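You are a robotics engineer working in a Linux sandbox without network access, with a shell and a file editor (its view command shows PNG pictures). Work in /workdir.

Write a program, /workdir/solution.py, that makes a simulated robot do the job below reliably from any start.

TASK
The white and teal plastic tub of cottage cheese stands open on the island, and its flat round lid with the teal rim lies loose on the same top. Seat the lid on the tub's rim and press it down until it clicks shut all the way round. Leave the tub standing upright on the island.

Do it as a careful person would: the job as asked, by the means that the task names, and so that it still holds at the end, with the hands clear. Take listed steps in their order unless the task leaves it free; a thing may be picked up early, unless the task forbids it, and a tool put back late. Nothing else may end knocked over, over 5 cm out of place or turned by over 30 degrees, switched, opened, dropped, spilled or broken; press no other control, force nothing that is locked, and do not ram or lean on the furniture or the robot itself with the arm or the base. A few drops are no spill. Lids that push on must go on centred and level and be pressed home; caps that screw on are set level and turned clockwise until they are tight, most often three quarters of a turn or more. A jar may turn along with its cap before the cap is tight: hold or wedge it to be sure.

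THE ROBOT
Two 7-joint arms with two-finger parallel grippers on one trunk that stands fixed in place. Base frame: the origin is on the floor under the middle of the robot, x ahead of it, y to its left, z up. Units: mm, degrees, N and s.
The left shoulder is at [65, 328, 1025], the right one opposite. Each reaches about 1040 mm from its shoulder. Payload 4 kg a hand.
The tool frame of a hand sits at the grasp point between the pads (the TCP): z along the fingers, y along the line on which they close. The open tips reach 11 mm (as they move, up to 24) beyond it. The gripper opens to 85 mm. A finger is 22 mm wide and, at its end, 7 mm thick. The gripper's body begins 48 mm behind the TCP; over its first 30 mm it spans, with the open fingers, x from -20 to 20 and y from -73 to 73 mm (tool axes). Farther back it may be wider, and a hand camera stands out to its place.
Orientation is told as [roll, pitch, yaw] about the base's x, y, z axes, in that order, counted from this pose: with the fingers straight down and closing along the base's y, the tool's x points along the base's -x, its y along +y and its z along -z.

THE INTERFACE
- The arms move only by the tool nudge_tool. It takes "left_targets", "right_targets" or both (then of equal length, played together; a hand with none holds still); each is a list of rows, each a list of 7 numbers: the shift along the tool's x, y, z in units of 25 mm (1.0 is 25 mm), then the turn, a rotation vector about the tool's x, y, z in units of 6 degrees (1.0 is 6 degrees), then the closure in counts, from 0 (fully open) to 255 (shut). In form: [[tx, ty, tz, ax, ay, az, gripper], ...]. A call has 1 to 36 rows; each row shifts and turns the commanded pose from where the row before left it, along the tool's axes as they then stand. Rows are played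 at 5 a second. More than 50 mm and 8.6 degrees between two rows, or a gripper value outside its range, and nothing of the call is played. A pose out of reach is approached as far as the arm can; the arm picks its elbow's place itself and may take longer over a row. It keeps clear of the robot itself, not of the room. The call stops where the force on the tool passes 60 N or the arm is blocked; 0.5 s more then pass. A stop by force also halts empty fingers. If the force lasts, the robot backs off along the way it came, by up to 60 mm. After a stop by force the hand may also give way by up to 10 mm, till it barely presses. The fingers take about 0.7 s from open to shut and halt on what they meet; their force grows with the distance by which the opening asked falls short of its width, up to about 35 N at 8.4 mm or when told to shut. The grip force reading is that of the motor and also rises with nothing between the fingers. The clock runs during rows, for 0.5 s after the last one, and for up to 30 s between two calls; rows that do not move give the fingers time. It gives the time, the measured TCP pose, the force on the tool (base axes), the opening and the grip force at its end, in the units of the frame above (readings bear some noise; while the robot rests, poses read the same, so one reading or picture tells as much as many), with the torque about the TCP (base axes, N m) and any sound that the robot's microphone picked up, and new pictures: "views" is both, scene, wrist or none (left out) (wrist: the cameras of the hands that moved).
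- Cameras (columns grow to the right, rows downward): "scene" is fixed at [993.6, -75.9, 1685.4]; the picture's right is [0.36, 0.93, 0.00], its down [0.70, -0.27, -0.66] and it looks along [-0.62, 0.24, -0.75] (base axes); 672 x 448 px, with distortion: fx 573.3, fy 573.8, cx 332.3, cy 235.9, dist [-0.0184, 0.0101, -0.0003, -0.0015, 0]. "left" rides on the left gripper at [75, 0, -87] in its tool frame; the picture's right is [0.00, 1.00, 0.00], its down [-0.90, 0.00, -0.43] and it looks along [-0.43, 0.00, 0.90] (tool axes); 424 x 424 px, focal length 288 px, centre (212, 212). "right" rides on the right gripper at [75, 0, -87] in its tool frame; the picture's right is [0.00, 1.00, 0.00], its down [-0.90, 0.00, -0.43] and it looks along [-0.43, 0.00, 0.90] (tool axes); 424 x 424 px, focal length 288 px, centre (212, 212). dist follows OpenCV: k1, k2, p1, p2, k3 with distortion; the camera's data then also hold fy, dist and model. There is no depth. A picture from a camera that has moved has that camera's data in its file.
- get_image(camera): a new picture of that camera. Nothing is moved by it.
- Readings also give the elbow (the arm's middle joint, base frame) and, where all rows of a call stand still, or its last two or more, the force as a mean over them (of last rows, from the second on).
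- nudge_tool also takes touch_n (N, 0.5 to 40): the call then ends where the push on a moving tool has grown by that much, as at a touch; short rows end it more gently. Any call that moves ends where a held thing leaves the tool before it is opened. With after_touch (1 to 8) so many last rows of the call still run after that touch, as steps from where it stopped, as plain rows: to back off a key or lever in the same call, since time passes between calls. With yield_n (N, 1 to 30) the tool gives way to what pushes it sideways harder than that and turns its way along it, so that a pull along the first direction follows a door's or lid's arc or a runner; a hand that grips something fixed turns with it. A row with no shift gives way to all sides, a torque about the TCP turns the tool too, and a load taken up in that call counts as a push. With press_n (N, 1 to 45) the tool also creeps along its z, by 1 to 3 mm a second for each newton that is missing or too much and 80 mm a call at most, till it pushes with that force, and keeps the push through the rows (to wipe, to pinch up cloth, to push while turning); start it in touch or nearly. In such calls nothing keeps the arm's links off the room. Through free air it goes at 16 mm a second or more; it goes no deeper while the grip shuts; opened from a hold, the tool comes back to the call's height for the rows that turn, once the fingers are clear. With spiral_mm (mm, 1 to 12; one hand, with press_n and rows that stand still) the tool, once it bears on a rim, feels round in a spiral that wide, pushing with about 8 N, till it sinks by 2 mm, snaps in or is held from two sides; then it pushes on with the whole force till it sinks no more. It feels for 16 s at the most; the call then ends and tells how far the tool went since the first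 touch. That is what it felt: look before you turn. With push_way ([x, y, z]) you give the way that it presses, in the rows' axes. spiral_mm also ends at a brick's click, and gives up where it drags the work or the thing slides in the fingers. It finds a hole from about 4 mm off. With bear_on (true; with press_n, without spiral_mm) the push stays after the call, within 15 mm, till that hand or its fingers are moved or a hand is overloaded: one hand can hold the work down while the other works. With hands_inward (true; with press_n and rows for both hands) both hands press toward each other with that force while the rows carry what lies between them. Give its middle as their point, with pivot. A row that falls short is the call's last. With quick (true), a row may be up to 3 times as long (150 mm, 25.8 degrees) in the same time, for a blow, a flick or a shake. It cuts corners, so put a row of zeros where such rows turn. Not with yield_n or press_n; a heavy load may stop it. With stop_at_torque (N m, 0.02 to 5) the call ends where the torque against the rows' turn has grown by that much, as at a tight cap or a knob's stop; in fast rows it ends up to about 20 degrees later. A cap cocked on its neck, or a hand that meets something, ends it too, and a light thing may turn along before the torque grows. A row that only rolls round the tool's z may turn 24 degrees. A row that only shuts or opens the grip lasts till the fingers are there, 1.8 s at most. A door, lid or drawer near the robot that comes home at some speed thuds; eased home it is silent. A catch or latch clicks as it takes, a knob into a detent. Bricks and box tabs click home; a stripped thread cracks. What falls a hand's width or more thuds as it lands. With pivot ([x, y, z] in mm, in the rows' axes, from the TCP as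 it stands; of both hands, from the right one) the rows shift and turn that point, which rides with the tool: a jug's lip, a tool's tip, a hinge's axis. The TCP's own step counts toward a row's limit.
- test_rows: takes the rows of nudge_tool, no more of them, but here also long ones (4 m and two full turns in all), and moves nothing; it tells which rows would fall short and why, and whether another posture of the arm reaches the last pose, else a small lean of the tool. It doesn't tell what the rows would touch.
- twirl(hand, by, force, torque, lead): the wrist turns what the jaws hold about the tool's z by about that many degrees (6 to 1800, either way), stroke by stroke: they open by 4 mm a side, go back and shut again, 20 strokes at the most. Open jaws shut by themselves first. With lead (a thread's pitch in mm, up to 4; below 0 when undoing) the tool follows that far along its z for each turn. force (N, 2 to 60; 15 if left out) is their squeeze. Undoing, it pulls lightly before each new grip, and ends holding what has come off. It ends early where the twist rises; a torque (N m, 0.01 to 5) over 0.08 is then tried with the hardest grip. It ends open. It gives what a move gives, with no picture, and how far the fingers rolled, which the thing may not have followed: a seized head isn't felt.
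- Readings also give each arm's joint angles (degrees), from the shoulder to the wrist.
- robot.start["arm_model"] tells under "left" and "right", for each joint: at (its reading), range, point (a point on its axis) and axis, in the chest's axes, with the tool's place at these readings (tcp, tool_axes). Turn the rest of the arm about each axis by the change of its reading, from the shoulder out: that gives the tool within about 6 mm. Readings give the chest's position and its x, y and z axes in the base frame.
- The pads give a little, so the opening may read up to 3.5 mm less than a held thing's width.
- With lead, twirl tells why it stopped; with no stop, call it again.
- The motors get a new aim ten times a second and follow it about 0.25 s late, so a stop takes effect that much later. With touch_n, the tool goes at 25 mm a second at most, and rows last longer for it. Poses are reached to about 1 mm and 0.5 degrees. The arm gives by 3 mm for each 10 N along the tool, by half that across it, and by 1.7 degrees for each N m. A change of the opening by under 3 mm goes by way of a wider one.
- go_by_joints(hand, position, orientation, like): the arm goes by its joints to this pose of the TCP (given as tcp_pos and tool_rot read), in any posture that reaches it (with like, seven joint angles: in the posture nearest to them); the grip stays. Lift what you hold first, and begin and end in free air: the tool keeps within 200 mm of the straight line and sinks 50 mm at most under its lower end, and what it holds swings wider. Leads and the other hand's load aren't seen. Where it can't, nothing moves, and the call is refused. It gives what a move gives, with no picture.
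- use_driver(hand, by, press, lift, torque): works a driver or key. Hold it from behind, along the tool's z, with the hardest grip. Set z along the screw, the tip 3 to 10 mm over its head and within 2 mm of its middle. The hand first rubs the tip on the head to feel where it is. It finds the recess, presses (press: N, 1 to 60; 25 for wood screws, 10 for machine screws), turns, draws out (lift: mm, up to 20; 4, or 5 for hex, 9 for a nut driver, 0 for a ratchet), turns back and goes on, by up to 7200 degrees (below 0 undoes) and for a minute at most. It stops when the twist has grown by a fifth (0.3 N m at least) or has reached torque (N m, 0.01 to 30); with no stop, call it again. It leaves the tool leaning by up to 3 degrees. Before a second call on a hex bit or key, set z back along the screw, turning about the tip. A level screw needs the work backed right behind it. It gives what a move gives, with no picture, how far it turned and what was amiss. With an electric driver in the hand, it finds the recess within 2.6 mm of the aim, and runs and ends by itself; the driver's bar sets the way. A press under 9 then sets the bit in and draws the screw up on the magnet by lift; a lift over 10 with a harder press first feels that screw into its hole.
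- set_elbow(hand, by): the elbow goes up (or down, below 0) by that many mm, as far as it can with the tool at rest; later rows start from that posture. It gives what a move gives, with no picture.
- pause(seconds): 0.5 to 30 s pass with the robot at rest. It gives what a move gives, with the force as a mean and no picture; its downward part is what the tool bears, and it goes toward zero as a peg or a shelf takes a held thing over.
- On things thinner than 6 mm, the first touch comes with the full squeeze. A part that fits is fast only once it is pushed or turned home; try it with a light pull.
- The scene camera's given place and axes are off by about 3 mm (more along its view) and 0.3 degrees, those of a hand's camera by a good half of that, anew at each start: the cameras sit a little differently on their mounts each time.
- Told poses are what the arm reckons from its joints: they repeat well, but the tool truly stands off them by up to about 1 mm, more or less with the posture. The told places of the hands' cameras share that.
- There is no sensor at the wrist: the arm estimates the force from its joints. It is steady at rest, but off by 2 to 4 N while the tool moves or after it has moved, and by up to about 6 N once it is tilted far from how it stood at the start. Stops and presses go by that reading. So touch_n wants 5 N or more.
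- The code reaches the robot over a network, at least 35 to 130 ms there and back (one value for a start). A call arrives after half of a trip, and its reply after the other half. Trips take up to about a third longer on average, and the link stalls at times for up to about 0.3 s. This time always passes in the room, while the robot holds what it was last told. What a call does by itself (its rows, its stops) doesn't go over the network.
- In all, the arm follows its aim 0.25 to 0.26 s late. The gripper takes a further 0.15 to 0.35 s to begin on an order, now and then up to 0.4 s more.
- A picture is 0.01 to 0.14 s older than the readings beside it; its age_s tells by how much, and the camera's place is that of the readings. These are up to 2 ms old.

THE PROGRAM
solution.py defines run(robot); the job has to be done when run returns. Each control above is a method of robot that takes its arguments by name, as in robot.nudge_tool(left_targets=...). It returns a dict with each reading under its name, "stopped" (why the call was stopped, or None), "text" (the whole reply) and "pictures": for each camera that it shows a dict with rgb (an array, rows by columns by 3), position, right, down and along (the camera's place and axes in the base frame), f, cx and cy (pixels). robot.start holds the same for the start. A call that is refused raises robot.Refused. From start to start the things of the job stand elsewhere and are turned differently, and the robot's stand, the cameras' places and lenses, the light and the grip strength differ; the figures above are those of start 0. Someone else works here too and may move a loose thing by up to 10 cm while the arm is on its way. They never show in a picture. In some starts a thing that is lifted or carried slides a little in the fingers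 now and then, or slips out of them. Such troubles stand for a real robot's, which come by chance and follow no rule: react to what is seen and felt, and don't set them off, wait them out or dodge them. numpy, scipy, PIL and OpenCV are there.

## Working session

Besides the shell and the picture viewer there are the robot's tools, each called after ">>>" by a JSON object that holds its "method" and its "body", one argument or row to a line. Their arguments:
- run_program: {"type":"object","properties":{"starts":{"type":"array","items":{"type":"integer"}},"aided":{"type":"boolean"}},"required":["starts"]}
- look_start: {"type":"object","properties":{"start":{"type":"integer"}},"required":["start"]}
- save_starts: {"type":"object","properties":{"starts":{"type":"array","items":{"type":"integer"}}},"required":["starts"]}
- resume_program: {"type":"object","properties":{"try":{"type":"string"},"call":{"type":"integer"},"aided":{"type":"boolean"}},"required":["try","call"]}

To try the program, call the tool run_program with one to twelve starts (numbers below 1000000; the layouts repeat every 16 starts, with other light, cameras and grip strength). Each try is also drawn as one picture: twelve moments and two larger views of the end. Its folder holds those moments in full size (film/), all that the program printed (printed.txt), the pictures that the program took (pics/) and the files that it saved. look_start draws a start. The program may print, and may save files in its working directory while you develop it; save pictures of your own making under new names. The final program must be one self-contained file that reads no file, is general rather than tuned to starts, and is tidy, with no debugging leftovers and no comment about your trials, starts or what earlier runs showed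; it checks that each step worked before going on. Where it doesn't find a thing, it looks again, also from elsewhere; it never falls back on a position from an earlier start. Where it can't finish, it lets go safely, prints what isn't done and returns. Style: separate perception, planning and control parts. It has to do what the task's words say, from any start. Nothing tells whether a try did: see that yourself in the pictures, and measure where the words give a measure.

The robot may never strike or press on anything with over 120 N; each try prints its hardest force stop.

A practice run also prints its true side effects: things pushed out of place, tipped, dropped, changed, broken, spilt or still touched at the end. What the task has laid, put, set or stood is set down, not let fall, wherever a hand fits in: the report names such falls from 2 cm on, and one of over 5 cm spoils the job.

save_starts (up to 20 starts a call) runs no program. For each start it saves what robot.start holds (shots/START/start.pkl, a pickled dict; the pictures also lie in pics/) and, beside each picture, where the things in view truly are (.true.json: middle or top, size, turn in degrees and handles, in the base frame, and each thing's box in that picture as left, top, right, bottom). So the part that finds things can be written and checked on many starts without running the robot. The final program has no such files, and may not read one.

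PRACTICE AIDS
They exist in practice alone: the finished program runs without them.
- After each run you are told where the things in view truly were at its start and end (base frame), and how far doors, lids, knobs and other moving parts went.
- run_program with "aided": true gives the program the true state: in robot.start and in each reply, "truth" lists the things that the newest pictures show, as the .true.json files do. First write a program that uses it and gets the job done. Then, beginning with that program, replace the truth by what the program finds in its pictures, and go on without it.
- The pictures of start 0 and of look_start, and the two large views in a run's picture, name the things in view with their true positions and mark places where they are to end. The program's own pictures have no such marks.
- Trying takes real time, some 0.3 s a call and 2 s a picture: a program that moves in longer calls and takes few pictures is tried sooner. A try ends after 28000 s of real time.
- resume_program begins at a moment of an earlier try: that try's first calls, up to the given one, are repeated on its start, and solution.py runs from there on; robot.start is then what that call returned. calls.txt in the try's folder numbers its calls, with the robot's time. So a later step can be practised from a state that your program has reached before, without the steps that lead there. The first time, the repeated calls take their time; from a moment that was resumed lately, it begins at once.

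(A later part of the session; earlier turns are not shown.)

```bash
cd /workdir; cp dev/solution_v7.py solution.py; cat src/a_head.py src/c_plan.py
```

```text
"""Put the loose lid on the cottage cheese tub and press it shut.

The lid is wider than the gripper. One hand draws it partly over an edge of
the island, pinches it there, hooks it over the tub's rim and slides out. The
other hand watches from above, nudges the lid to the middle, presses it until
it clicks, and then presses it all the way round.

Units: mm, degrees, N. Poses are (position, axes) in the base frame.
"""
from collections import namedtuple
from contextlib import suppress
from itertools import chain

import cv2
import numpy as np
from scipy.spatial.transform import Rotation

# The things.
LID_RADIUS = 49.0
LID_HEIGHT = 9.5
SKIRT_RADIUS = 46.8     # inside the lid's skirt
LABEL_RADIUS = 33.8
BEAD_RADIUS = 41.0      # inside the raised bead round the lid's top
LABEL_DEPTH = 1.0       # the label lies this much below the lid's top
LID_RISE = 4.5          # a loose lid on the tub stands this much above the rim
FAR_OUT = 12.0          # a lid this far off the tub's middle hangs over its side
TUB_RADIUS = 45.0
TUB_FOOT_RADIUS = 35.0
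TUB_HEIGHT = 109.3

# The hands, in tool axes.
CAMERA_PLACE = np.array([75.0, 0.0, -87.0])
CAMERA_LEAN = 25.4
FULL_GAP = 85.0
TIP_REACH = 24.0
FINGER_HALF_WIDTH = 11.0
FINGER_THICKNESS = 7.0  # at its end
FINGER_BACK = 15.5      # its thickness farther back
PINCH_DEPTH = 17.0      # how far the fingertips reach in over the lid
LIMB_RADIUS = 65.0      # the links and the gripper lie within this of the arm's middle line

UP = np.array([0.0, 0.0, 1.0])


class Setback(Exception):
    """A step did not work out."""


def direction(heading):
    """Level unit vector at this angle from the base's x."""
    angle = np.radians(heading)
    return np.stack([np.cos(angle), np.sin(angle), np.zeros_like(angle)], axis=-1)


def heading_of(vector):
    return np.degrees(np.arctan2(vector[1], vector[0]))


def level(vector):
    return vector * np.array([1.0, 1.0, 0.0])


def at_height(point, height):
    return np.array([point[0], point[1], height])


def length(vector):
    return np.linalg.norm(vector, axis=-1)


# ----------------------------------------------------------------------------
# Planning
# ----------------------------------------------------------------------------

OVERHANG = 33.0         # how far the lid is drawn out over the island's edge
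PINCH_STANDOFF = 40.0   # the pinch begins this far back
SWING_HEIGHT = 240.0    # above the island, for moves by the joints
CARRY_HEIGHT = TUB_HEIGHT + 55.0
ROOMY_REACH = 620.0     # from the shoulder; closer in, a level hand cramps the arm
DRAG_REACH = 850.0      # farther out, the fingers lean too much to drag the lid well
HOOK_TILT = 13.0        # the lid slopes by this much as it is hooked on
HOOK_LEAD = 3.2         # its far skirt passes the far rim by this much
HOOK_DEPTH = 3.5        # and goes this far below it
LARGEST_DROOP = 36.0    # a lid that hangs lower in the fingers is pinched anew
LAYING_PITCH = 22.0     # keeps the gripper's body off the island as the lid is laid down

Pose = namedtuple("Pose", "position axes")
Pinch = namedtuple("Pinch", "cost edge spot axes")


def axes_from(z_axis, y_hint):
    y_axis = y_hint - z_axis * (y_hint @ z_axis)
    y_axis = y_axis / length(y_axis)
    return np.column_stack([np.cross(y_axis, z_axis), y_axis, z_axis])


def overhead_axes(heading, lean):
    """Fingers down, leaning toward the heading, with the camera on the far side."""
    ahead, lean = direction(heading), np.radians(lean)
    return axes_from(ahead * np.sin(lean) - UP * np.cos(lean), np.cross(ahead, UP))


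def sideways_axes(heading, pitch, y_up):
    """Fingers along the heading, one above the other."""
    pitch = np.radians(pitch)
    return axes_from(direction(heading) * np.cos(pitch) - UP * np.sin(pitch), UP * y_up)


def fingertip_offset(axes):
    """From the TCP to the middle of the lowest edge of the shut, leaning fingertips."""
    return axes @ np.array([-FINGER_HALF_WIDTH * np.sign(axes[2, 0]), 0.0, TIP_REACH])


def by_size(limit, step):
    """0, +step, -step, ... up to the limit."""
    return sorted(np.arange(-limit, limit + step / 2, step), key=lambda v: abs(v - 0.01))


class ArmModel:
    """An arm's geometry, for postures with the elbow on top."""

    def __init__(self, model, chest):
        self.angles = np.array(model["at"])
        self.limits = np.array(model["range"])
        self.points = np.array(model["point"]) + chest
        self.joint_axes = np.array(model["axis"])
        self.tool = Pose(np.array(model["tcp"]) + chest, np.array(model["tool_axes"]).T)
        self.shoulder = self.points[1]
        self.upper_arm, self.forearm, self.hand = length(
            np.diff([self.points[1], self.points[3], self.points[5], self.tool.position], axis=0))

    def heading_to(self, point):
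        return heading_of(point - self.shoulder)

    def reaches(self, pose):
        """Quick test, with margins, of stretch, wrist bend and room by the trunk."""
        wrist = pose.position - self.hand * pose.axes[:, 2]
        span = wrist - self.shoulder
        stretch = length(span)
        if not 285 < stretch < self.upper_arm + self.forearm - 22:
            return False
        if span[0] < 90 or length(level(span)) < 150:
            return False
        along, _, upward = axes_from(span / stretch, UP).T[[2, 0, 1]]
        near = (self.upper_arm ** 2 - self.forearm ** 2 + stretch ** 2) / (2 * stretch)
        elbow = self.shoulder + near * along + np.sqrt(self.upper_arm ** 2 - near ** 2) * upward
        return (wrist - elbow) @ pose.axes[:, 2] > self.forearm * np.cos(np.radians(110))

    def forward(self, angles):
        """The tool's pose, and the joints' points and axes."""
        turns = Rotation.from_rotvec(self.joint_axes * (angles - self.angles)[:, None],
                                     degrees=True).as_matrix()
        rotation, shift, points, axes = np.eye(3), np.zeros(3), [], []
        for turn, point, axis in zip(turns, self.points, self.joint_axes):
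            points.append(rotation @ point + shift)
            axes.append(rotation @ axis)
            shift = shift + rotation @ (point - turn @ point)
            rotation = rotation @ turn
        tool = Pose(rotation @ self.tool.position + shift, rotation @ self.tool.axes)
        return tool, np.array(points), np.array(axes)

    def posture(self, pose):
        """Joint angles with the elbow on top and the wrist bent the plain way, or None."""
        bend = 1 if pose.axes[2, 2] < -0.3 else -1
        for roll in (-80, 80):
            angles = np.array([0, 20, 0, 80, 0, 60 * bend, roll], float)
            for _ in range(80):
                tool, points, axes = self.forward(angles)
                error = np.r_[(pose.position - tool.position) / 300,
                              Rotation.from_matrix(pose.axes @ tool.axes.T).as_rotvec()]
                if np.abs(error).max() < 1e-3:
                    break
                jacobian = np.vstack([np.cross(axes, tool.position - points).T / 300, axes.T])
                jacobian[:, 2] = 0
                step = np.degrees(jacobian.T @ np.linalg.solve(
                    jacobian @ jacobian.T + 1e-3 * np.eye(6), error))
                angles += step * min(1.0, 20 / np.abs(step).max())
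            else:
                continue
            if angles[5] * bend < 0:
                angles[4:] = angles[4] + 180, -angles[5], angles[6] + 180
            angles = (angles + 180) % 360 - 180
            if np.all((angles > self.limits[:, 0] + 2) & (angles < self.limits[:, 1] - 2)):
                return angles
        return None


def plan_look(model, target, distance, lowest):
    """A pose whose camera looks at the target from as nearly above as the arm allows."""
    lean = np.radians(CAMERA_LEAN)
    sight = np.array([-np.sin(lean), 0.0, np.cos(lean)])
    for slant in (*range(0, 48, 3), -5, -10, -15, -20):
        axes = overhead_axes(model.heading_to(target), CAMERA_LEAN + slant)
        place = target - axes @ (sight * distance + CAMERA_PLACE)
        pose = Pose(at_height(place, max(place[2], lowest)), axes)
        if model.reaches(pose):
            return pose
    raise Setback("no pose to look from is in reach")


def plan_parking(model, height):
    """A pose out to the arm's own side, clear of the other arm's work."""
    side = np.sign(model.shoulder[1])
    return Pose(at_height(model.shoulder + [400, 130 * side, 0], height),
                overhead_axes(10 * side, 35))


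def clears_tub(pose, rim):
    """Whether the shut gripper and its camera stay off the tub."""
    hull = np.array([[x * half_x + shift, y * half_y, z] for shift, half_x, half_y, z in
                     ((0, 12, 20, 0), (0, 20, 45, -40), (0, 25, 55, -65), (0, 40, 45, -90),
                      (0, 45, 45, -150), (75, 18, 45, -85))
                     for x in (-1, 0, 1) for y in (-1, 0, 1)])
    offsets = pose.position + hull @ pose.axes.T - rim
    return not np.any((length(level(offsets)) < TUB_RADIUS + 12) & (offsets[:, 2] < 8))


def plan_fingertip(model, points, rim=None, most_lean=65):
    """Axes with which the shut fingertips get to all these points, as upright as may be."""
    for lean in (*range(15, most_lean + 1, 5), -15):
        for turn in by_size(80, 20):
            axes = overhead_axes(model.heading_to(points[0]) + turn, lean)
            poses = [Pose(point - fingertip_offset(axes), axes) for point in points]
            if all(model.reaches(pose) and (rim is None or clears_tub(pose, rim))
                   for pose in poses):
                return axes
    raise Setback("the fingertips cannot get at the lid")


def points_round(middle):
    """Where to press round the lid, close enough in not to tip the tub."""
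    return middle + (TUB_FOOT_RADIUS - 11) * direction(np.arange(0.0, 360.0, 90.0))


def nudge_end(axes, rim, way):
    """Where the hand is once the side of its shut fingertips has pushed the lid to the middle."""
    across, sideways = np.abs(way @ axes[:, :2])
    slanted = (FINGER_HALF_WIDTH + LID_HEIGHT / 2 * abs(axes[2, 0])) / axes[2, 2] ** 2
    bulge = slanted * across + FINGER_THICKNESS * sideways
    return rim - (LID_RADIUS + bulge) * way - (TIP_REACH - 11) * axes[:, 2]


def pinch_pose(middle, axes, back=0.0, lift=0.0):
    """The pose that pinches a lid with this middle, or one behind and above it."""
    reach = LID_RADIUS - PINCH_DEPTH + TIP_REACH + back
    return Pose(middle - reach * axes[:, 2] + lift * UP, axes)


def spot_at_edge(edge, near):
    """Where the middle of a lid lies that overhangs the edge, next to a point."""
    return near + edge.inward * (edge.offset + LID_RADIUS - OVERHANG - near @ edge.inward)


def way_is_free(start, end, rim):
    """Whether a sliding lid passes the tub, or at least leaves it straight away."""
    way, to_tub = level(end - start), level(rim - start)
    nearest = np.clip(to_tub @ way / max(way @ way, 1.0), 0, 1)
    return nearest < 0.01 or length(to_tub - nearest * way) > LID_RADIUS + TUB_RADIUS + 20


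def plan_pinch(model, edges, middle, rim):
    """The nearest place on an edge where this arm can pinch the lid, or None.

    Its cost grows with the way there, the wrist's bend, and a tub close to the shoulder.
    """
    cramp = 4 * max(ROOMY_REACH - length(level(rim - model.shoulder)), 0)
    options = []
    for edge in edges:
        along = np.cross(UP, edge.inward)
        for shift in by_size(400, 20):
            spot = spot_at_edge(edge, middle + shift * along)
            if (edge.first + 50 < spot @ along < edge.last - 50 and way_is_free(middle, spot, rim)
                    and all(spot @ other.inward - other.offset > 80
                            for other in edges if other is not edge)):
                options += [(length(spot - middle) + 2 * abs(turn), edge, spot, turn)
                            for turn in by_size(15, 7.5)]
    for cost, edge, spot, turn in sorted(options, key=lambda option: option[0]):
        choices = []
        for y_up in (1, -1):
            axes = sideways_axes(heading_of(edge.inward) + turn, 0, y_up)
            poses = [pinch_pose(spot, axes, back, lift) for back in (PINCH_STANDOFF, 0)
                     for lift in (SWING_HEIGHT, CARRY_HEIGHT / 2, 0)]
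            if all(model.reaches(pose) and clears_tub(pose, rim) for pose in poses):
                angles = model.posture(poses[0])
                if angles is not None:
                    strain = 3 * max(abs(angles[5]) - 85, 0)
                    pinch = Pinch(cost + strain + cramp, edge, spot, axes)
                    choices.append((abs(angles[6]), pinch))
        if choices:
            return min(choices, key=lambda choice: choice[0])[1]
    return None


def plan_lift(model, pinch, rim):
    """Places for the hand that take the lid in from the edge, low, and then up."""
    position, axes = pinch
    middle = pinched_lid(pinch, 0)[0]
    for inward in (100, 70, 40, 20, 0):
        low = position + inward * axes[:, 2] + 70 * UP
        high = low + (CARRY_HEIGHT - 70) * UP
        if inward == 0 or (way_is_free(middle, middle + inward * axes[:, 2], rim) and all(
                model.reaches(Pose(place, axes)) for place in (low, high))):
            return position + 15 * UP, low, high


def hooked_middle(rim, normal):
    """Where the middle of a sloping lid is when its skirt hooks over the far rim."""
    ahead = direction(heading_of(normal))
    downhill = np.cross(np.cross(UP, ahead), normal)
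    far_skirt = rim + (TUB_RADIUS + HOOK_LEAD) * ahead - HOOK_DEPTH * UP
    return far_skirt - SKIRT_RADIUS * downhill + LID_HEIGHT / 2 * normal


def plan_hook(model, rim, y_up, droop):
    """The pose that hooks the held lid on, with room to arrive and to slide out."""
    side = -np.sign(model.shoulder[1])
    pitch = np.clip(HOOK_TILT - droop, -12, 30)
    for turn in sorted(range(-40, 75, 5), key=lambda turn: abs(turn - 1)):
        axes = sideways_axes(model.heading_to(rim) + turn * side, pitch, y_up)
        middle, normal = pinched_lid(Pose(np.zeros(3), axes), droop)
        position = hooked_middle(rim, normal) - middle
        if all(model.reaches(Pose(position - back * axes[:, 2] + lift * UP, axes))
               for back, lift in ((0, 0), (0, 40), (80, 0))):
            return Pose(position, axes)
    raise Setback("the tub is out of the carrying hand's reach")


def rise_to_clear_rim(tool, gap, rim):
    """How far the hand must rise so that its lower finger slides out without dragging the tub."""
    position, axes = tool
    ahead = axes[:, 2]
    to_rim = (length(level(rim - position)) - TUB_RADIUS) / length(level(ahead))
    underside = position[2] + to_rim * ahead[2] - gap / 2 - FINGER_BACK
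    return max(rim[2] + 2.0 - underside, 0.0)


def plan_approach(model, start, hook, height):
    """A pose beside the tub, on the way from start if the arm can go that way."""
    ahead = heading_of(hook.axes[:, 2])
    coming = (heading_of(hook.position - start) - ahead + 180) % 360 - 180
    for turn in sorted(range(-120, 121, 10), key=lambda turn: abs(turn - coming)):
        beside = at_height(hook.position - 115 * direction(ahead + turn), height)
        if model.reaches(Pose(beside, hook.axes)):
            return Pose(beside, hook.axes)
    raise Setback("the carrying hand cannot get up to the tub")


def plan_carry(model, start, goal):
    """The poses of a straight way, or of one that arches where the arm has no room."""
    turn = Rotation.from_matrix(goal.axes @ start.axes.T).as_rotvec()
    axes = Rotation.from_rotvec(turn / 2).as_matrix() @ start.axes
    for lift in range(0, 200, 20):
        halfway = Pose((start.position + goal.position) / 2 + lift * UP, axes)
        if model.reaches(halfway):
            return [halfway, goal] if lift else [goal]
    return [goal]
```

```bash
cd /workdir; cat src/d_ctrl.py
```

```text
# ----------------------------------------------------------------------------
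# Control
# ----------------------------------------------------------------------------

OPEN, AJAR, LOOSE, SHUT = 0, 160, 211, 255
FINGERS_DOWN = np.diag([-1.0, 1.0, -1.0])
DRAG_FORCE = 13.0       # slides the lid over the island
SEAT_FORCE = 12.0       # slides it into its seat on the rim
PRESS_FORCE = 24.0
HARD_PRESS_FORCE = 38.0
PUSH_STEPS = [1.0] * 13 + [2.0, 3.0] + [4.0] * 4    # slow until the lid is met
DRAG_SLACK = 7.0        # the fingertips give by this much before the lid follows
LONGEST_STROKE = 130.0
ATTEMPTS = 8


class Link:
    """Calls the robot, and keeps its newest readings and whether a click was heard."""

    def __init__(self, robot):
        self.robot = robot
        self.readings = dict(robot.start)
        self.clicked = False

    def call(self, control, **arguments):
        try:
            reply = getattr(self.robot, control)(**arguments)
        except self.robot.Refused as refusal:
            raise Setback(f"{control} was refused: {refusal}") from refusal
        self.readings.update(reply)
        self.clicked |= any(sound in str(reply.get("heard")) for sound in ("snap", "click"))
        return reply

    def picture(self, camera):
        return self.call("get_image", camera=camera)["pictures"][camera]


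class Arm:
    """Moves one arm to poses. Rows count from the commanded pose, kept here as aim."""

    def __init__(self, link, side):
        self.link, self.side = link, side
        start = link.robot.start
        self.model = ArmModel(start["arm_model"][side], np.array(start["chest position"]))
        self.aim = self.pose
        self.closure = OPEN

    def _reading(self, name):
        return np.array(self.link.readings[f"{self.side}_{name}"], float)

    @property
    def pose(self):
        turn = Rotation.from_euler("xyz", self._reading("tool_rot"), degrees=True)
        return Pose(self._reading("tcp_pos"), turn.as_matrix() @ FINGERS_DOWN)

    @property
    def gap(self):
        return float(self._reading("finger_gap"))

    @property
    def skeleton(self):
        """The shoulder, the elbow, the wrist, the TCP and the camera."""
        tool, points, _ = self.model.forward(self._reading("joint angles"))
        return np.vstack([points[1::2], tool.position, tool.position + tool.axes @ CAMERA_PLACE])

    @property
    def wrist_roll(self):
        """The last joint's angle, as a turn about the tool's z."""
        sense = np.sign(self.model.joint_axes[-1] @ self.model.tool.axes[:, 2])
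        return sense * self._reading("joint angles")[-1]

    @property
    def fingertip(self):
        position, axes = self.pose
        return position + fingertip_offset(axes)

    @property
    def is_sideways(self):
        return abs(self.aim.axes[2, 1]) > 0.5

    @property
    def y_up(self):
        return np.sign(self.aim.axes[2, 1])

    @property
    def holds_lid(self):
        return self.closure == SHUT and abs(self.gap - LID_HEIGHT) < 4.5

    def check_held(self):
        if not self.holds_lid:
            raise Setback("the lid has slipped out of the fingers")

    def view(self):
        return View(self.link.picture(self.side), self.pose, self.gap)

    def _rows(self, goal, step):
        shift = goal.position - self.aim.position
        turn = Rotation.from_matrix(self.aim.axes.T @ goal.axes).as_rotvec(degrees=True)
        count = int(np.ceil(max(length(shift) / step, length(turn) / 6, 1)))
        stages = Rotation.from_rotvec(np.outer(np.arange(count) / count, turn), degrees=True)
        return [[*map(float, (self.aim.axes @ stage).T @ shift / count / 25),
                 *map(float, turn / count / 6), self.closure] for stage in stages.as_matrix()]

    def _still(self, count):
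        return [[0.0] * 6 + [self.closure]] * count

    def _play(self, rows, goal, **options):
        """Play rows that lead to the goal. Gives why they ended early, or None."""
        for first in range(0, len(rows), 36):
            reply = self.link.call("nudge_tool", **{f"{self.side}_targets": rows[first:first + 36]},
                                   **options)
            trouble = reply["stopped"] or next(
                (f"{name}: {reply[name]}" for name in reply if "out of reach" in name), None)
            if trouble:
                self.aim = self.pose
                return trouble
        self.aim = goal
        return None

    def try_move(self, position, axes=None, step=35.0):
        """Go in a straight line, step mm to a row. Gives what hindered it, or None."""
        goal = Pose(position, self.aim.axes if axes is None else axes)
        return self._play(self._rows(goal, step), goal)

    def move(self, position, axes=None, step=35.0):
        trouble = self.try_move(position, axes, step)
        if trouble:
            raise Setback(f"the {self.side} hand did not get there ({trouble})")

    def move_by(self, shift, step=35.0):
        self.move(self.aim.position + shift, step=step)

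    def move_exactly(self, position, step):
        """Move, then take out what the readings show to be left."""
        self.move_by(position - self.pose.position, step)
        for _ in range(3):
            error = position - self.pose.position
            if length(error) < 0.7 or length(error) > 3.5:
                break
            self.move_by(0.8 * error)

    def rise(self, height):
        """Go up, drawing in toward the shoulder where the arm is at its length."""
        position, axes = self.aim
        if position[2] < height - 25:
            inward = -direction(self.model.heading_to(position))
            goals = [Pose(at_height(position, height) + back * inward, axes)
                     for back in range(0, 200, 20)]
            self.try_move(*next((goal for goal in goals if self.model.reaches(goal)), goals[0]))

    def carry(self, goal):
        for pose in plan_carry(self.model, self.aim, goal):
            self.move(*pose, step=25.0)

    def roll_over(self):
        """Half a turn about the fingers, briskly, through the middle of the wrist's range."""
        row = [0.0] * 5 + [float(-np.copysign(180 / 8 / 6, self.wrist_roll)), self.closure]
        trouble = self._play([row] * 8, Pose(self.aim.position, self.aim.axes * [-1, -1, 1]))
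        if trouble:
            raise Setback(f"the {self.side} hand did not roll over ({trouble})")

    def swing(self, goal):
        """Go by the joints into the posture with the elbow on top."""
        angles = self.model.posture(goal)
        if angles is None:
            raise Setback(f"the {self.side} arm has no posture for its next pose")
        told = Rotation.from_matrix(goal.axes @ FINGERS_DOWN).as_euler("xyz", degrees=True)
        reply = self.link.call("go_by_joints", hand=self.side, position=goal.position.tolist(),
                               orientation=told.tolist(), like=angles.tolist())
        self.aim = self.pose
        if reply["stopped"] or length(self.aim.position - goal.position) > 10:
            raise Setback(f"the {self.side} arm did not swing round ({reply['stopped']})")

    def grip(self, closure):
        if closure != self.closure:
            self.closure = closure
            self._play(self._still(6), self.aim)

    def touch_down(self, depth):
        """Lower the hand by depth at the most. Gives whether it met something."""
        goal = Pose(self.aim.position - depth * UP, self.aim.axes)
        trouble = self._play(self._rows(goal, 2.0), goal, touch_n=6)
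        self.aim = self.pose
        return "force" in trouble if trouble else self.aim.position[2] > goal.position[2] + 4

    def push_down(self, steps, most_force):
        """Go down by these steps in one motion, so that the push only grows."""
        down = self.aim.axes.T @ -UP
        rows = [[*map(float, down * step / 25), 0.0, 0.0, 0.0, self.closure] for step in steps]
        self._play(rows, Pose(self.aim.position - sum(steps) * UP, self.aim.axes),
                   touch_n=most_force)

    def bear_down(self, force, shift=None, **options):
        """Push straight down with a force, and keep it through a level shift."""
        options.update(press_n=force, push_way=(self.aim.axes.T @ -UP).tolist())
        if shift is None:
            return self._play(self._still(8), self.aim, **options)
        goal = Pose(self.aim.position + shift, self.aim.axes)
        return self._play(self._rows(goal, min(6.0, length(shift) / 4)), goal, **options)

    def lift_off(self, force, clearance):
        """Rise straight up from a push, whose aim lies below the hand, until clear."""
        height = self.pose.position[2] + clearance
        rise = clearance + 1.1 * force
        for _ in range(4):
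            self.try_move(self.aim.position + rise * UP, step=10.0)
            rise = height - self.pose.position[2]
            if rise < clearance / 3:
                self.aim = Pose(at_height(self.aim.position, self.pose.position[2]), self.aim.axes)
                return
        raise Setback(f"the {self.side} hand did not lift off")


class Job:
    """The steps of the job, each checked before the next."""

    def __init__(self, robot):
        self.link = Link(robot)
        self.arms = [Arm(self.link, side) for side in ("right", "left")]
        self.start_height = min(arm.pose.position[2] for arm in self.arms)
        self.overhead = {arm: False for arm in self.arms}
        self.survey = []        # the wide views of this attempt
        self.table = None       # the height of the island's top
        self.table_felt = False
        self.rim = None         # the middle of the tub's rim
        self.watcher = None     # the hand whose camera placed the rim
        self.picked_at = None   # where the held lid was pinched
        self.hold_retried = False

    # Getting about.

    def other(self, arm):
        return self.arms[arm is self.arms[0]]

    def nearer(self, point):
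        return min(self.arms, key=lambda arm: length(point - arm.model.shoulder))

    @property
    def safe_height(self):
        return self.start_height if self.table is None else self.table + SWING_HEIGHT

    def go_overhead(self, arm, goal):
        """Bring a hand to a fingers-down pose in the air above the things."""
        if self.overhead[arm]:
            if self.table is not None and length(level(goal.position - arm.aim.position)) > 100:
                arm.rise(self.table + CARRY_HEIGHT)
            if arm.try_move(*goal) is None:
                return
        arm.rise(self.safe_height)
        if goal.position[2] >= self.safe_height:
            arm.swing(goal)
        else:
            arm.swing(plan_parking(arm.model, self.safe_height + 60))
            arm.move(*goal)
        self.overhead[arm] = True

    def park(self, arm):
        goal = plan_parking(arm.model, self.safe_height + 60)
        if length(goal.position - arm.aim.position) > 40:
            self.go_overhead(arm, goal)

    def look(self, arm, target, distance):
        lowest = 0.0 if self.table is None else self.table + TUB_HEIGHT + 35
        self.go_overhead(arm, plan_look(arm.model, target, distance, lowest))
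        arm.grip(OPEN)
        return arm.view()

    def scene_view(self):
        return View(self.link.picture("scene"))

    def search_views(self, arms):
        """Views of the space before the robot, from one place after another."""
        for arm in arms:
            if len(arms) > 1:
                self.park(self.other(arm))
            for turn, reach in ((30, 650), (0, 750), (55, 800), (60, 500), (-20, 550)):
                shoulder = arm.model.shoulder
                target = shoulder + reach * direction(-turn * np.sign(shoulder[1]))
                try:
                    yield self.look(arm, at_height(target, self.safe_height - SWING_HEIGHT), 450)
                except Setback:
                    continue

    # Finding things.

    def lid_in(self, view):
        """The lid in a view, if it is at the height of the island or of the tub's rim."""
        lid = find_lid(view)
        if lid is None or self.table is None:
            return lid
        top = min((self.table + LID_HEIGHT, self.table + TUB_HEIGHT + LID_RISE),
                  key=lambda height: abs(height - lid.top[2]))
        if abs(top - lid.top[2]) > 15 + 0.1 * (view.origin[2] - top):
            return None
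        return Lid(view.slide_to_height(lid.top, top), lid.face_up)

    def is_on_tub(self, lid):
        return lid.top[2] > self.table + TUB_HEIGHT / 2

    def locate_lid(self):
        """Find the lid, and confirm it from above."""
        def views():
            yield from self.survey[:]
            yield self.scene_view()
            yield from self.search_views(self.arms)

        self.survey = [arm.view() for arm in self.arms]
        for view in views():
            lid = self.lid_in(view)
            if lid is None or not 150 < length(level(lid.top)) < 1150:
                continue
            arm = self.nearer(lid.top)
            self.park(self.other(arm))
            for distance in (460, 260):
                if lid is not None:
                    self.survey.append(self.look(arm, lid.top, distance))
                    lid = self.lid_in(self.survey[-1])
            if lid is not None:
                if self.table is None:
                    self.table = lid.top[2] - LID_HEIGHT
                return lid
        raise Setback("the lid is nowhere to be seen")

    def spot_tub(self, views):
        """Where the tub seems to be, best guess first."""
        scene = self.scene_view()
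        for arm in self.arms:
            scene.mask_arm(arm.skeleton)
        return tub_candidates([scene, *views], self.table)

    def locate_tub(self, arm):
        """Find the tub's rim from above. The hand stays there to watch."""
        def guesses():
            if self.rim is not None:
                yield at_height(self.rim, self.table + TUB_HEIGHT)
            yield from self.spot_tub([hand.view() for hand in self.arms])
            for view in self.search_views([arm]):
                yield from self.spot_tub([view])[:2]

        for guess in guesses():
            for distance in (250, 280, 230):
                try:
                    view = self.look(arm, guess, distance)
                except Setback:
                    break
                rim = self.tub_in(view, guess)
                if rim is not None and length(rim - guess) < 30:
                    self.rim, self.watcher = rim, arm
                    return
                if rim is None and distance > 250:
                    break
                guess = guess if rim is None else rim
        raise Setback("the tub is nowhere to be seen")

    def tub_in(self, view, guess):
        rim = fit_tub(view, guess)
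        if rim is None:
            fits = (fit_tub(view, place) for place in tub_candidates([view], self.table))
            rim = next((fit for fit in fits if fit is not None), None)
        return rim
< truncated lines 361-410 >
...for _ in range(12):
            in_reach = length(level(expected - pincher.model.shoulder)) < DRAG_REACH
            arm = pincher if in_reach else self.nearer(expected)
            self.park(self.other(arm))
            view = self.look(arm, expected, 260)
            lid = self.lid_in(view)
            if lid is None or length(lid.top - expected) > 45:
                raise Setback("the lid is no longer where it was")
            followed = felt is not None and length(lid.top - expected) < 20
            if followed and lid.face_up and not self.table_felt:
                self.table, self.table_felt = felt, True
                lid = self.lid_in(view) or lid
            shift = level(spot - lid.top)
            if length(shift) > LONGEST_STROKE:
                shift *= min(LONGEST_STROKE, length(shift) - 70) / length(shift)
            else:
                edge = self.confirm_edge(view, edge, spot)
                spot = spot_at_edge(edge, spot)
                shift = level(spot - lid.top)
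                short = -shift @ edge.inward
                if (self.table_felt or followed) and -4 < short < 6 and length(shift) < 25:
                    return at_height(lid.top, self.table + LID_HEIGHT / 2), lid.face_up
            felt = self.drag(arm, lid, shift, edge.inward)
            expected = lid.top + (0 if felt is None else shift)
        raise Setback("the lid would not come to the edge")

    def confirm_edge(self, view, edge, spot):
        """The planned edge as a close view shows it."""
        for seen in find_edges([view], self.table, spot + 40 * edge.inward, 190, 1.5):
            if (seen.inward @ edge.inward > 0.99
                    and length(spot_at_edge(seen, spot) - spot_at_edge(edge, spot)) < 25):
                return seen
        raise Setback("the island's edge is not where it seemed to be")

    def pick_up(self, arm, middle, face_up, axes):
        """Pinch the overhanging lid and lift it, once the other hand sees the tub."""
        arm.rise(self.safe_height)
        self.overhead[arm] = False
        arm.swing(pinch_pose(middle, axes, PINCH_STANDOFF, SWING_HEIGHT))
        arm.grip(AJAR)
        arm.move(*pinch_pose(middle, axes, PINCH_STANDOFF, 90))
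        self.locate_tub(self.other(arm))
        plan_hook(arm.model, self.rim, 1, 0)

        if not lid_lies_at(arm.view(), middle):
            raise Setback("the lid is no longer at the edge")
        arm.move(*pinch_pose(middle, axes, PINCH_STANDOFF), step=20.0)
        arm.move(*pinch_pose(middle, axes), step=8.0)
        arm.grip(SHUT)
        self.picked_at = arm.aim
        if not arm.holds_lid:
            raise Setback("the pinch missed the lid")
        for place, step in zip(plan_lift(arm.model, arm.aim, self.rim), (6.0, 18.0, 25.0)):
            arm.move(place, step=step)
        if not face_up:
            arm.roll_over()
        arm.check_held()

    def droop(self, arm):
        """How far the held lid droops in the fingers."""
        arm.check_held()
        droop = fit_droop(arm.view(), arm.pose)
        if droop is None or droop > LARGEST_DROOP:
            raise Setback("the lid sits badly in the fingers")
        return droop

    def stand_back(self, arm, place):
        """Take the carrying hand back above a place, level and turned as at its pinch."""
        height = self.table + CARRY_HEIGHT + 30
        heading = heading_of(self.picked_at.axes[:, 2])
        arm.rise(height)
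        arm.carry(Pose(at_height(place, height), sideways_axes(heading, 0, arm.y_up)))

    def hook_pose(self, arm, droop):
        return plan_hook(arm.model, self.rim, arm.y_up, droop)

    def bring_to_tub(self, arm):
        """Carry the lid up to the tub. Gives a view that shows the tub still there."""
        for _ in range(3):
            hook = self.hook_pose(arm, self.droop(arm))
            arm.carry(plan_approach(arm.model, arm.aim.position, hook, self.table + CARRY_HEIGHT))
            arm.check_held()
            view = self.look(self.watcher, self.rim, 250)
            rim = fit_tub(view, self.rim)
            if rim is not None:
                self.rim = rim
                return view
            self.stand_back(arm, plan_lift(arm.model, self.picked_at, self.rim)[-1])
            self.locate_tub(self.watcher)
        raise Setback("the tub does not stay in place")

    def hook_error(self, arm, droop):
        """From the held lid to its hooked place, as the other hand sees it."""
        middle, normal = pinched_lid(arm.pose, droop)
        to_label = (LID_HEIGHT / 2 - LABEL_DEPTH) * normal
        view = self.watcher.view()
        label = fit_label(view, middle + to_label, 11.0, normal)
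        if label is None:
            seen = find_lid(view)
            label = seen and fit_label(view, view.slide_to_height(seen.top, middle[2]), 6.0, normal)
        if label is None:
            raise Setback("the held lid cannot be seen")
        return hooked_middle(self.rim, normal) + to_label - label.centre

    def line_up(self, arm):
        """Hold the lid just above its hooked place. Gives the way down, if it held steady."""
        droop = self.droop(arm)
        hook = self.hook_pose(arm, droop)
        arm.move(hook.position + 30 * UP, hook.axes, step=15.0)
        for tries in range(6):
            if abs(self.droop(arm) - droop) > 3:
                arm.move(at_height(arm.aim.position, self.table + CARRY_HEIGHT + 10), step=10.0)
                return None
            error = self.hook_error(arm, droop)
            if abs(error[2] + 10) < 3 and length(level(error)) < 1.0 + 0.3 * tries:
                return error
            arm.move_exactly(arm.pose.position + error + 10 * UP, step=4.0)
        raise Setback("the lid would not line up with the tub")

    def hook_on(self, arm, open_tub):
        """Set the lid's far skirt over the rim, loosen the fingers and slide them out."""
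        way_down = next((way for way in (self.line_up(arm) for _ in range(4)) if way is not None),
                        None)
        if way_down is None:
            raise Setback("the lid keeps shifting in the fingers")
        arm.move_exactly(arm.pose.position + way_down, step=2.0)
        arm.check_held()
        if tub_emerged(open_tub, self.watcher.view(), self.rim, arm.aim.axes[:, 2]):
            raise Setback("the tub is no longer under the lid")
        hooked = arm.pose
        arm.grip(LOOSE)
        arm.move_by(rise_to_clear_rim(hooked, arm.gap, self.rim) * UP, step=2.0)
        out = -arm.aim.axes[:, 2]
        out[2] = max(out[2], 0.16)
        arm.move_by((PINCH_DEPTH + 15) * out, step=2.0)
        arm.move_by(45 * out, step=15.0)
        self.stand_back(arm, self.picked_at.position)

    def lid_on_tub(self):
        """The middle of the lid's top, seen from where the rim was seen."""
        view = self.look(self.watcher, self.rim, 250)
        lid = self.lid_in(view)
        if lid is None or not self.is_on_tub(lid) or not lid.face_up:
            raise Setback("the lid does not lie on the tub")
        if tub_moved_with_lid(view, self.rim, lid.top):
            self.rim = at_height(lid.top, self.rim[2])
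        return lid.top

    def reach_over(self, top, axes=None):
        """Hold the shut fingertips over the lid on the tub."""
        arm = self.watcher
        if axes is None:
            axes = plan_fingertip(arm.model, [top + UP * 50, *points_round(top)])
        arm.grip(SHUT)
        arm.move(top - fingertip_offset(axes) + 25 * UP, axes, step=20.0)
        seen = self.lid_in(arm.view())
        if seen is not None and length(seen.top - top) > 15:
            raise Setback("the tub is no longer where it was")

    def press_at(self, point):
        """Press on the lid. If the push dips before the click, the lid catches short of home."""
        arm = self.watcher
        arm.move(point - fingertip_offset(arm.aim.axes) + 8 * UP, step=10.0)
        if not self.link.clicked:
            arm.push_down(PUSH_STEPS, HARD_PRESS_FORCE)
        arm.bear_down(PRESS_FORCE)
        if abs(arm.fingertip[2] - point[2]) > 9:
            raise Setback("the fingertips did not meet the lid on the tub")

    def nudge_to_middle(self, shift):
        """Push a lid that lies off the middle by its edge, which rises as it comes in."""
        arm, way = self.watcher, shift / length(shift)
        end = nudge_end(arm.aim.axes, self.rim, way)
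        start = end - (length(shift) + 9) * (way + 0.35 * UP)
        arm.move(at_height(start, arm.aim.position[2]), step=20.0)
        arm.move_exactly(start, step=8.0)
        arm.move(arm.aim.position + end - start, step=2.0)
        arm.move_by(-8 * way, step=8.0)
        arm.move_by(50 * UP, step=15.0)

    def slide_into_seat(self, shift):
        """Work a lid that rides on the rim over to the middle, without letting up."""
        arm, way = self.watcher, shift / length(shift)
        arm.bear_down(SEAT_FORCE)
        start = arm.pose.position
        for _ in range(int(length(shift) / 2) + 5):
            arm.bear_down(SEAT_FORCE, 2 * way)
            if self.link.clicked or (arm.pose.position - start) @ way > length(shift):
                break
        arm.bear_down(PRESS_FORCE)

    def centre_lid(self):
        """Nudge the lid to the tub's middle, if the arm gets behind it. Gives its top."""
        top = self.lid_on_tub()
        for tolerance in (1.0, 5.0, 5.0):
            shift = level(self.rim - top)
            if length(shift) < tolerance:
                break
            behind = top - (LID_RADIUS + 25) * shift / length(shift)
            try:
                axes = plan_fingertip(self.watcher.model, [top + 25 * UP, behind + 25 * UP],
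                                      most_lean=40)
            except Setback:
                break
            self.reach_over(top, axes)
            self.nudge_to_middle(shift)
            top = self.lid_on_tub()
        if length(level(self.rim - top)) > FAR_OUT:
            raise Setback("the lid would not go to the middle of the tub")
        return top

    def press_shut(self):
        """Centre the lid and press its middle until it clicks."""
        arm = self.watcher
        for tries in range(4):
            top = self.centre_lid()
            shift = level(self.rim - top)
            self.reach_over(top)
            self.press_at(top)
            if not self.link.clicked and length(shift) > 0.8:
                self.slide_into_seat(shift)
            if not self.link.clicked and tries > 0:
                arm.bear_down(PRESS_FORCE, spiral_mm=6)
            if not self.link.clicked:
                arm.bear_down(HARD_PRESS_FORCE)
            arm.lift_off(PRESS_FORCE, 30.0)
            if self.link.clicked:
                return
        raise Setback("the lid did not click")

    def press_round(self):
        """Press the lid all the way round, and feel that it is level."""
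        arm = self.watcher
        top = self.lid_on_tub()
        self.reach_over(top)
        heights = []
        for point in points_round(top):
            self.press_at(point)
            heights.append(arm.fingertip[2])
            arm.lift_off(PRESS_FORCE, 12.0)
        arm.move_by(30 * UP)
        if np.ptp(heights) > 2.0:
            raise Setback("the lid is not down all the way round")

    # The whole job.

    def carrier(self):
        return next((arm for arm in self.arms if arm.holds_lid), None)

    def attempt(self):
        """Do what is left of the job, from whatever state things are in."""
        arm = self.carrier()
        if arm is None:
            lid = self.locate_lid()
            if self.watcher is None or not self.is_on_tub(lid):
                pinch, arm = self.choose_pinch(lid)
                middle, face_up = self.slide_to_edge(arm, lid, pinch)
                self.pick_up(arm, middle, face_up, pinch.axes)
            else:
                self.park(self.other(self.watcher))
        if arm is not None:
            self.hook_on(arm, self.bring_to_tub(arm))
        if not self.link.clicked:
            self.press_shut()
        self.press_round()
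        self.lid_on_tub()

    def withdraw(self):
        """Take both hands up and away from whatever they were at, the upper one first."""
        for arm in self.arms:
            if not arm.is_sideways:
                arm.rise(self.safe_height + 60)
        for arm in self.arms:
            if arm.is_sideways and arm.aim.position[2] < self.table + CARRY_HEIGHT + 5:
                if not arm.holds_lid:
                    arm.grip(AJAR)
                    arm.try_move(arm.aim.position - 55 * arm.aim.axes[:, 2], step=10.0)
                arm.rise(self.table + CARRY_HEIGHT + 30)

    def lay_at_edge(self, arm):
        """Undo the pick-up: the island levels a drooping lid, and the fingers come off free."""
        position, axes = self.picked_at
        place = position + 4 * axes[:, 2]
        self.stand_back(arm, place)
        arm.move(place + 80 * UP, step=20.0)
        arm.move(place, step=4.0)
        arm.grip(AJAR)
        arm.move_by(-PINCH_STANDOFF * axes[:, 2], step=8.0)

    def lay_on_top(self, arm):
        """Lay the lid well in on the island, and feel that it has left the fingers."""
        place = plan_lift(arm.model, self.picked_at, self.rim)[-1]
        self.stand_back(arm, place)
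        axes = sideways_axes(heading_of(arm.aim.axes[:, 2]), LAYING_PITCH, arm.y_up)
        for _ in range(3):
            arm.move(at_height(place, self.table + 80), axes, step=15.0)
            arm.touch_down(75.0)
            arm.grip(LOOSE)
            arm.move_by(-60 * axes[:, 2], step=30.0)
            arm.grip(SHUT)
            if not arm.holds_lid:
                return

    def put_back(self, arm):
        """Lay the held lid down. One that has swung aside would fall off the edge."""
        self.park(self.other(arm))
        if fit_droop(arm.view(), arm.pose) is None:
            self.lay_on_top(arm)
        else:
            self.lay_at_edge(arm)
        arm.rise(self.table + CARRY_HEIGHT + 30)

    def recover(self, last):
        """Withdraw. A lid that is still held gets one more try before it is laid down."""
        self.withdraw()
        if self.carrier() is not None and (last or self.hold_retried):
            self.put_back(self.carrier())
        self.hold_retried = self.carrier() is not None


def run(robot):
    job = Job(robot)
    for attempt in range(1, ATTEMPTS + 1):
        try:
            job.attempt()
            print("The lid is shut all round and the tub stands on the island.")
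            return
        except Setback as setback:
            print(f"Setback: {setback}.")
        with suppress(Setback):
            job.recover(last=attempt == ATTEMPTS)
    if job.link.clicked:
        print("Not done: the lid clicked, but could not be confirmed shut all round.")
    else:
        print("Not done: the lid is not shut on the tub.")
    if job.carrier() is not None:
        print("The lid could not be laid down safely and is still in the hand.")
```

```bash
cd /workdir; sed -n 355,420p src/d_ctrl.py; cat dev/fault.py; cat dev/dbg.py; cat src/a_head.py src/b_perc.py src/c_plan.py src/d_ctrl.py | diff - dev/solution_v7.py
```

```text
    def tub_in(self, view, guess):
        rim = fit_tub(view, guess)
        if rim is None:
            fits = (fit_tub(view, place) for place in tub_candidates([view], self.table))
            rim = next((fit for fit in fits if fit is not None), None)
        return rim

    # The steps.

    def choose_pinch(self, lid):
        """Pick the hand, and the place on the island's edge, for the pinch."""
        middle = at_height(lid.top, self.table + LID_HEIGHT / 2)
        for view in chain([None], self.search_views(self.arms)):
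            if view is not None:
                self.survey.append(view)
            tubs = [place for place in self.spot_tub(self.survey)
                    if length(level(place - middle)) > TUB_RADIUS + 15]
            if not tubs:
                continue
            self.rim = tubs[0]
            edges = find_edges(self.survey, self.table, middle, 480, 4.0)
            plans = [(plan_pinch(arm.model, edges, middle, self.rim), arm) for arm in self.arms]
            plans = [plan for plan in plans if plan[0] is not None]
            if plans:
                return min(plans, key=lambda plan: plan[0].cost)
        raise Setback("found no edge where a hand can pinch the lid")

    def drag(self, arm, lid, shift, inward):
        """Slide the lid under the shut fingertips. Gives the island's height as felt.

        Does nothing, and gives None, if the lid has been moved meanwhile.
        """
        start = lid.top + 10 * inward
        axes = plan_fingertip(arm.model, [start, start + shift, start + 40 * UP], self.rim)
        arm.grip(SHUT)
        tip = fingertip_offset(axes)
        arm.move(start - tip + 75 * UP, axes)
        arm.move(start - tip + 25 * UP, step=20.0)
        seen = self.lid_in(arm.view())
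        if seen is not None and length(seen.top - lid.top) > 15:
            return None
        if not arm.touch_down(60.0):
            raise Setback("the fingertips did not meet the lid")
        arm.bear_down(DRAG_FORCE)
        felt = arm.fingertip[2] - LID_HEIGHT
        trouble = arm.bear_down(DRAG_FORCE, shift * (1 + DRAG_SLACK / length(shift)))
        arm.lift_off(DRAG_FORCE, 30.0)
        if trouble:
            raise Setback(f"the lid did not slide ({trouble})")
        return felt

    def slide_to_edge(self, pincher, lid, pinch):
        """Draw the lid out over the edge. Gives its middle, and whether it is face up."""
        edge, spot = pinch.edge, pinch.spot
        expected, felt = lid.top, None
        for _ in range(12):
            in_reach = length(level(expected - pincher.model.shoulder)) < DRAG_REACH
            arm = pincher if in_reach else self.nearer(expected)
            self.park(self.other(arm))
            view = self.look(arm, expected, 260)
            lid = self.lid_in(view)
            if lid is None or length(lid.top - expected) > 45:
                raise Setback("the lid is no longer where it was")
            followed = felt is not None and length(lid.top - expected) < 20
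            if followed and lid.face_up and not self.table_felt:
                self.table, self.table_felt = felt, True

# ---- fault injection (dev only) ----
import traceback
_run=run
def _once(name,fault,after=False):
    f=getattr(Job,name);state={'n':0}
    def g(self,*a,**k):
        if state['n']==0 and not after:
            state['n']=1;r=fault(self,*a,**k)
            if r is not None: a=r
        out=f(self,*a,**k)
        if state['n']==0 and after:
            state['n']=1;fault(self,*a,**k)
        return out
    setattr(Job,name,g)
def _drop(job,arm,*a):
    arm.grip(100);arm.try_move(arm.aim.position-40*arm.aim.axes[:,2]);arm.grip(SHUT);arm.view()
    print('   INJECT drop',_truth(job))
def _flipdrop(job,arm,*a):
    arm.roll_over();arm.move_by(-110*UP);_drop(job,arm)
def _dropover(job,arm,*a):
    h=job.hook_pose(arm,0);arm.move(h.position+14*UP+_OFF@np.array([level(h.axes[:,2]),np.cross(UP,h.axes[:,2])]),h.axes);_drop(job,arm)
def _rimoff(job,arm,*a):
    job.rim=job.rim+np.array([-50,70,0]);print('   INJECT rim')
def _lidoff(job,arm,middle,face_up,axes):
    print('   INJECT lid');return (arm,middle+70*np.cross(UP,axes[:,2]),face_up,axes)
def _sag(job,arm,*a):
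    arm.grip(_SAG);arm.grip(SHUT);arm.view();print('   INJECT sag',arm.gap,_truth(job))
def _never(job,*a,**k): raise Setback('injected')
_OFF=np.array([0,0.]);_SAG=210
def run(robot):
    global _OFF,_SAG,plan_pinch
    tub=[q for q in robot.start['truth'] if q['name']=='dairy tub'][0]['centre']
    key=min(_KEYS,key=lambda k:length(np.array(_KEYS[k])-tub[:2]));mode=_MODES.get(key,'');print('MODE',key,mode)
    m=mode.split() or [""]
    if m[0]=='drop': _once('bring_to_tub',_drop)
    if m[0]=='flip': _once('bring_to_tub',_flipdrop)
    if m[0]=='beside': _once('hook_on',_drop)
    if m[0]=='over': _OFF=np.array(m[1:],float);_once('hook_on',_dropover)
    if m[0]=='rim': _once('bring_to_tub',_rimoff)
    if m[0]=='lid': _once('pick_up',_lidoff)
    if m[0]=='sag': _SAG=int(m[1]);_once('bring_to_tub',_sag)
    if m[0]=='never':
        lu=Job.line_up;c2={'n':0}
        def l2(self,arm):
            c2['n']+=1
            if c2['n']<=int(m[1]): raise Setback('injected')
            return lu(self,arm)
        Job.line_up=l2
    if m[0]=='left':
        pp=plan_pinch;plan_pinch=lambda model,*a: pp(model,*a) if model.shoulder[1]>0 else None
    if m[0]=='blind':
        fl=Job.lid_in;cnt={'n':0}
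        def li(self,v):
            cnt['n']+=1
            return None if cnt['n']<=int(m[1]) else fl(self,v)
        Job.lid_in=li
    _run(robot)
_KEYS={0:(709,247),1:(498,257),2:(479,175),3:(545,59),4:(774,223),5:(637,131),6:(544,95),7:(737,262),8:(701,-67),9:(778,-21),10:(452,398),11:(593,104)}


# ---- dev only ----
np.set_printoptions(precision=1, suppress=True, linewidth=200)
_last={}
_call0=Link.call
def _watch(self,control,**a):
    r=_call0(self,control,**a)
    for q in r.get('truth',[]):
        if q['name'] in('lid','dairy tub'):
            c=np.array(q['centre']);o=_last.get(q['name'])
            if o is not None and q['name']!='lid' and length(c-o['centre'])>6: print('   >> TUB MOVED',o['centre'],c,self.readings['t'])
            _last[q['name']]=q
    if r.get('heard'): print('   heard',r['heard'],r['t'],{k:v for k,v in a.items() if k in('press_n','touch_n','spiral_mm')})
    st=r.get('stopped')
    if st and 'as much as was asked' not in st: print('   stop',r['t'],st[:130])
    for k in r:
        if 'out of reach' in k: print('   reach',r['t'],k[:5],str(r[k])[:120])
    return r
Link.call=_watch
def _truth(job):
    return ' '.join(f"{k[-3:]}{[int(v) for v in q['centre']]}t{q['tilt']}" for k,q in sorted(_last.items()))
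def _wrap(name):
    f=getattr(Job,name)
    def g(self,*a,**k):
        try: r=f(self,*a,**k)
        except Setback as e:
            print('!!',self.link.readings['t'],name,e,_truth(self));raise
        o=r
        if name=='choose_pinch': o=(r[1].side,round(r[0].cost),r[0].spot.round().tolist(),round(heading_of(r[0].axes[:,2])),int(r[0].axes[2,1]))
        if name=='locate_lid': o=(r.top,r.face_up)
        if name=='lid_on_tub': o=r-self.rim
        if name=='press_at': o=(round(self.watcher.fingertip[2],1),self.watcher._reading('wrist_force'))
        if name=='drag' and r: o=round(r,1)
        if name in('locate_tub','bring_to_tub'): o=self.rim
        if name=='hook_on': o=self.other(self.watcher)._reading('joint angles').round()
        print(f"{self.link.readings['t']:.0f}",name,o,_truth(self));return r
    setattr(Job,name,g)
for _n in _TRACE: _wrap(_n)
420d419
< DRAG_REACH = 850.0      # farther out, the fingers lean too much to drag the lid well
528c527
< def plan_look(model, target, distance, lowest):
---
> def plan_look(model, target, distance):
534,535c533
<         place = target - axes @ (sight * distance + CAMERA_PLACE)
<         pose = Pose(at_height(place, max(place[2], lowest)), axes)
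---
>         pose = Pose(target - axes @ (sight * distance + CAMERA_PLACE), axes)
961,962c959
<         lowest = 0.0 if self.table is None else self.table + TUB_HEIGHT + 35
<         self.go_overhead(arm, plan_look(arm.model, target, distance, lowest))
---
>         self.go_overhead(arm, plan_look(arm.model, target, distance))
1104c1101
<     def slide_to_edge(self, pincher, lid, pinch):
---
>     def slide_to_edge(self, arm, lid, pinch):
1108,1111c1105
<         for _ in range(12):
<             in_reach = length(level(expected - pincher.model.shoulder)) < DRAG_REACH
<             arm = pincher if in_reach else self.nearer(expected)
<             self.park(self.other(arm))
---
>         for _ in range(10):
1363a1358
>                 self.park(self.other(arm))
1381c1376
<             if arm.is_sideways and arm.aim.position[2] < self.table + CARRY_HEIGHT + 5:
---
>             if arm.is_sideways:
```

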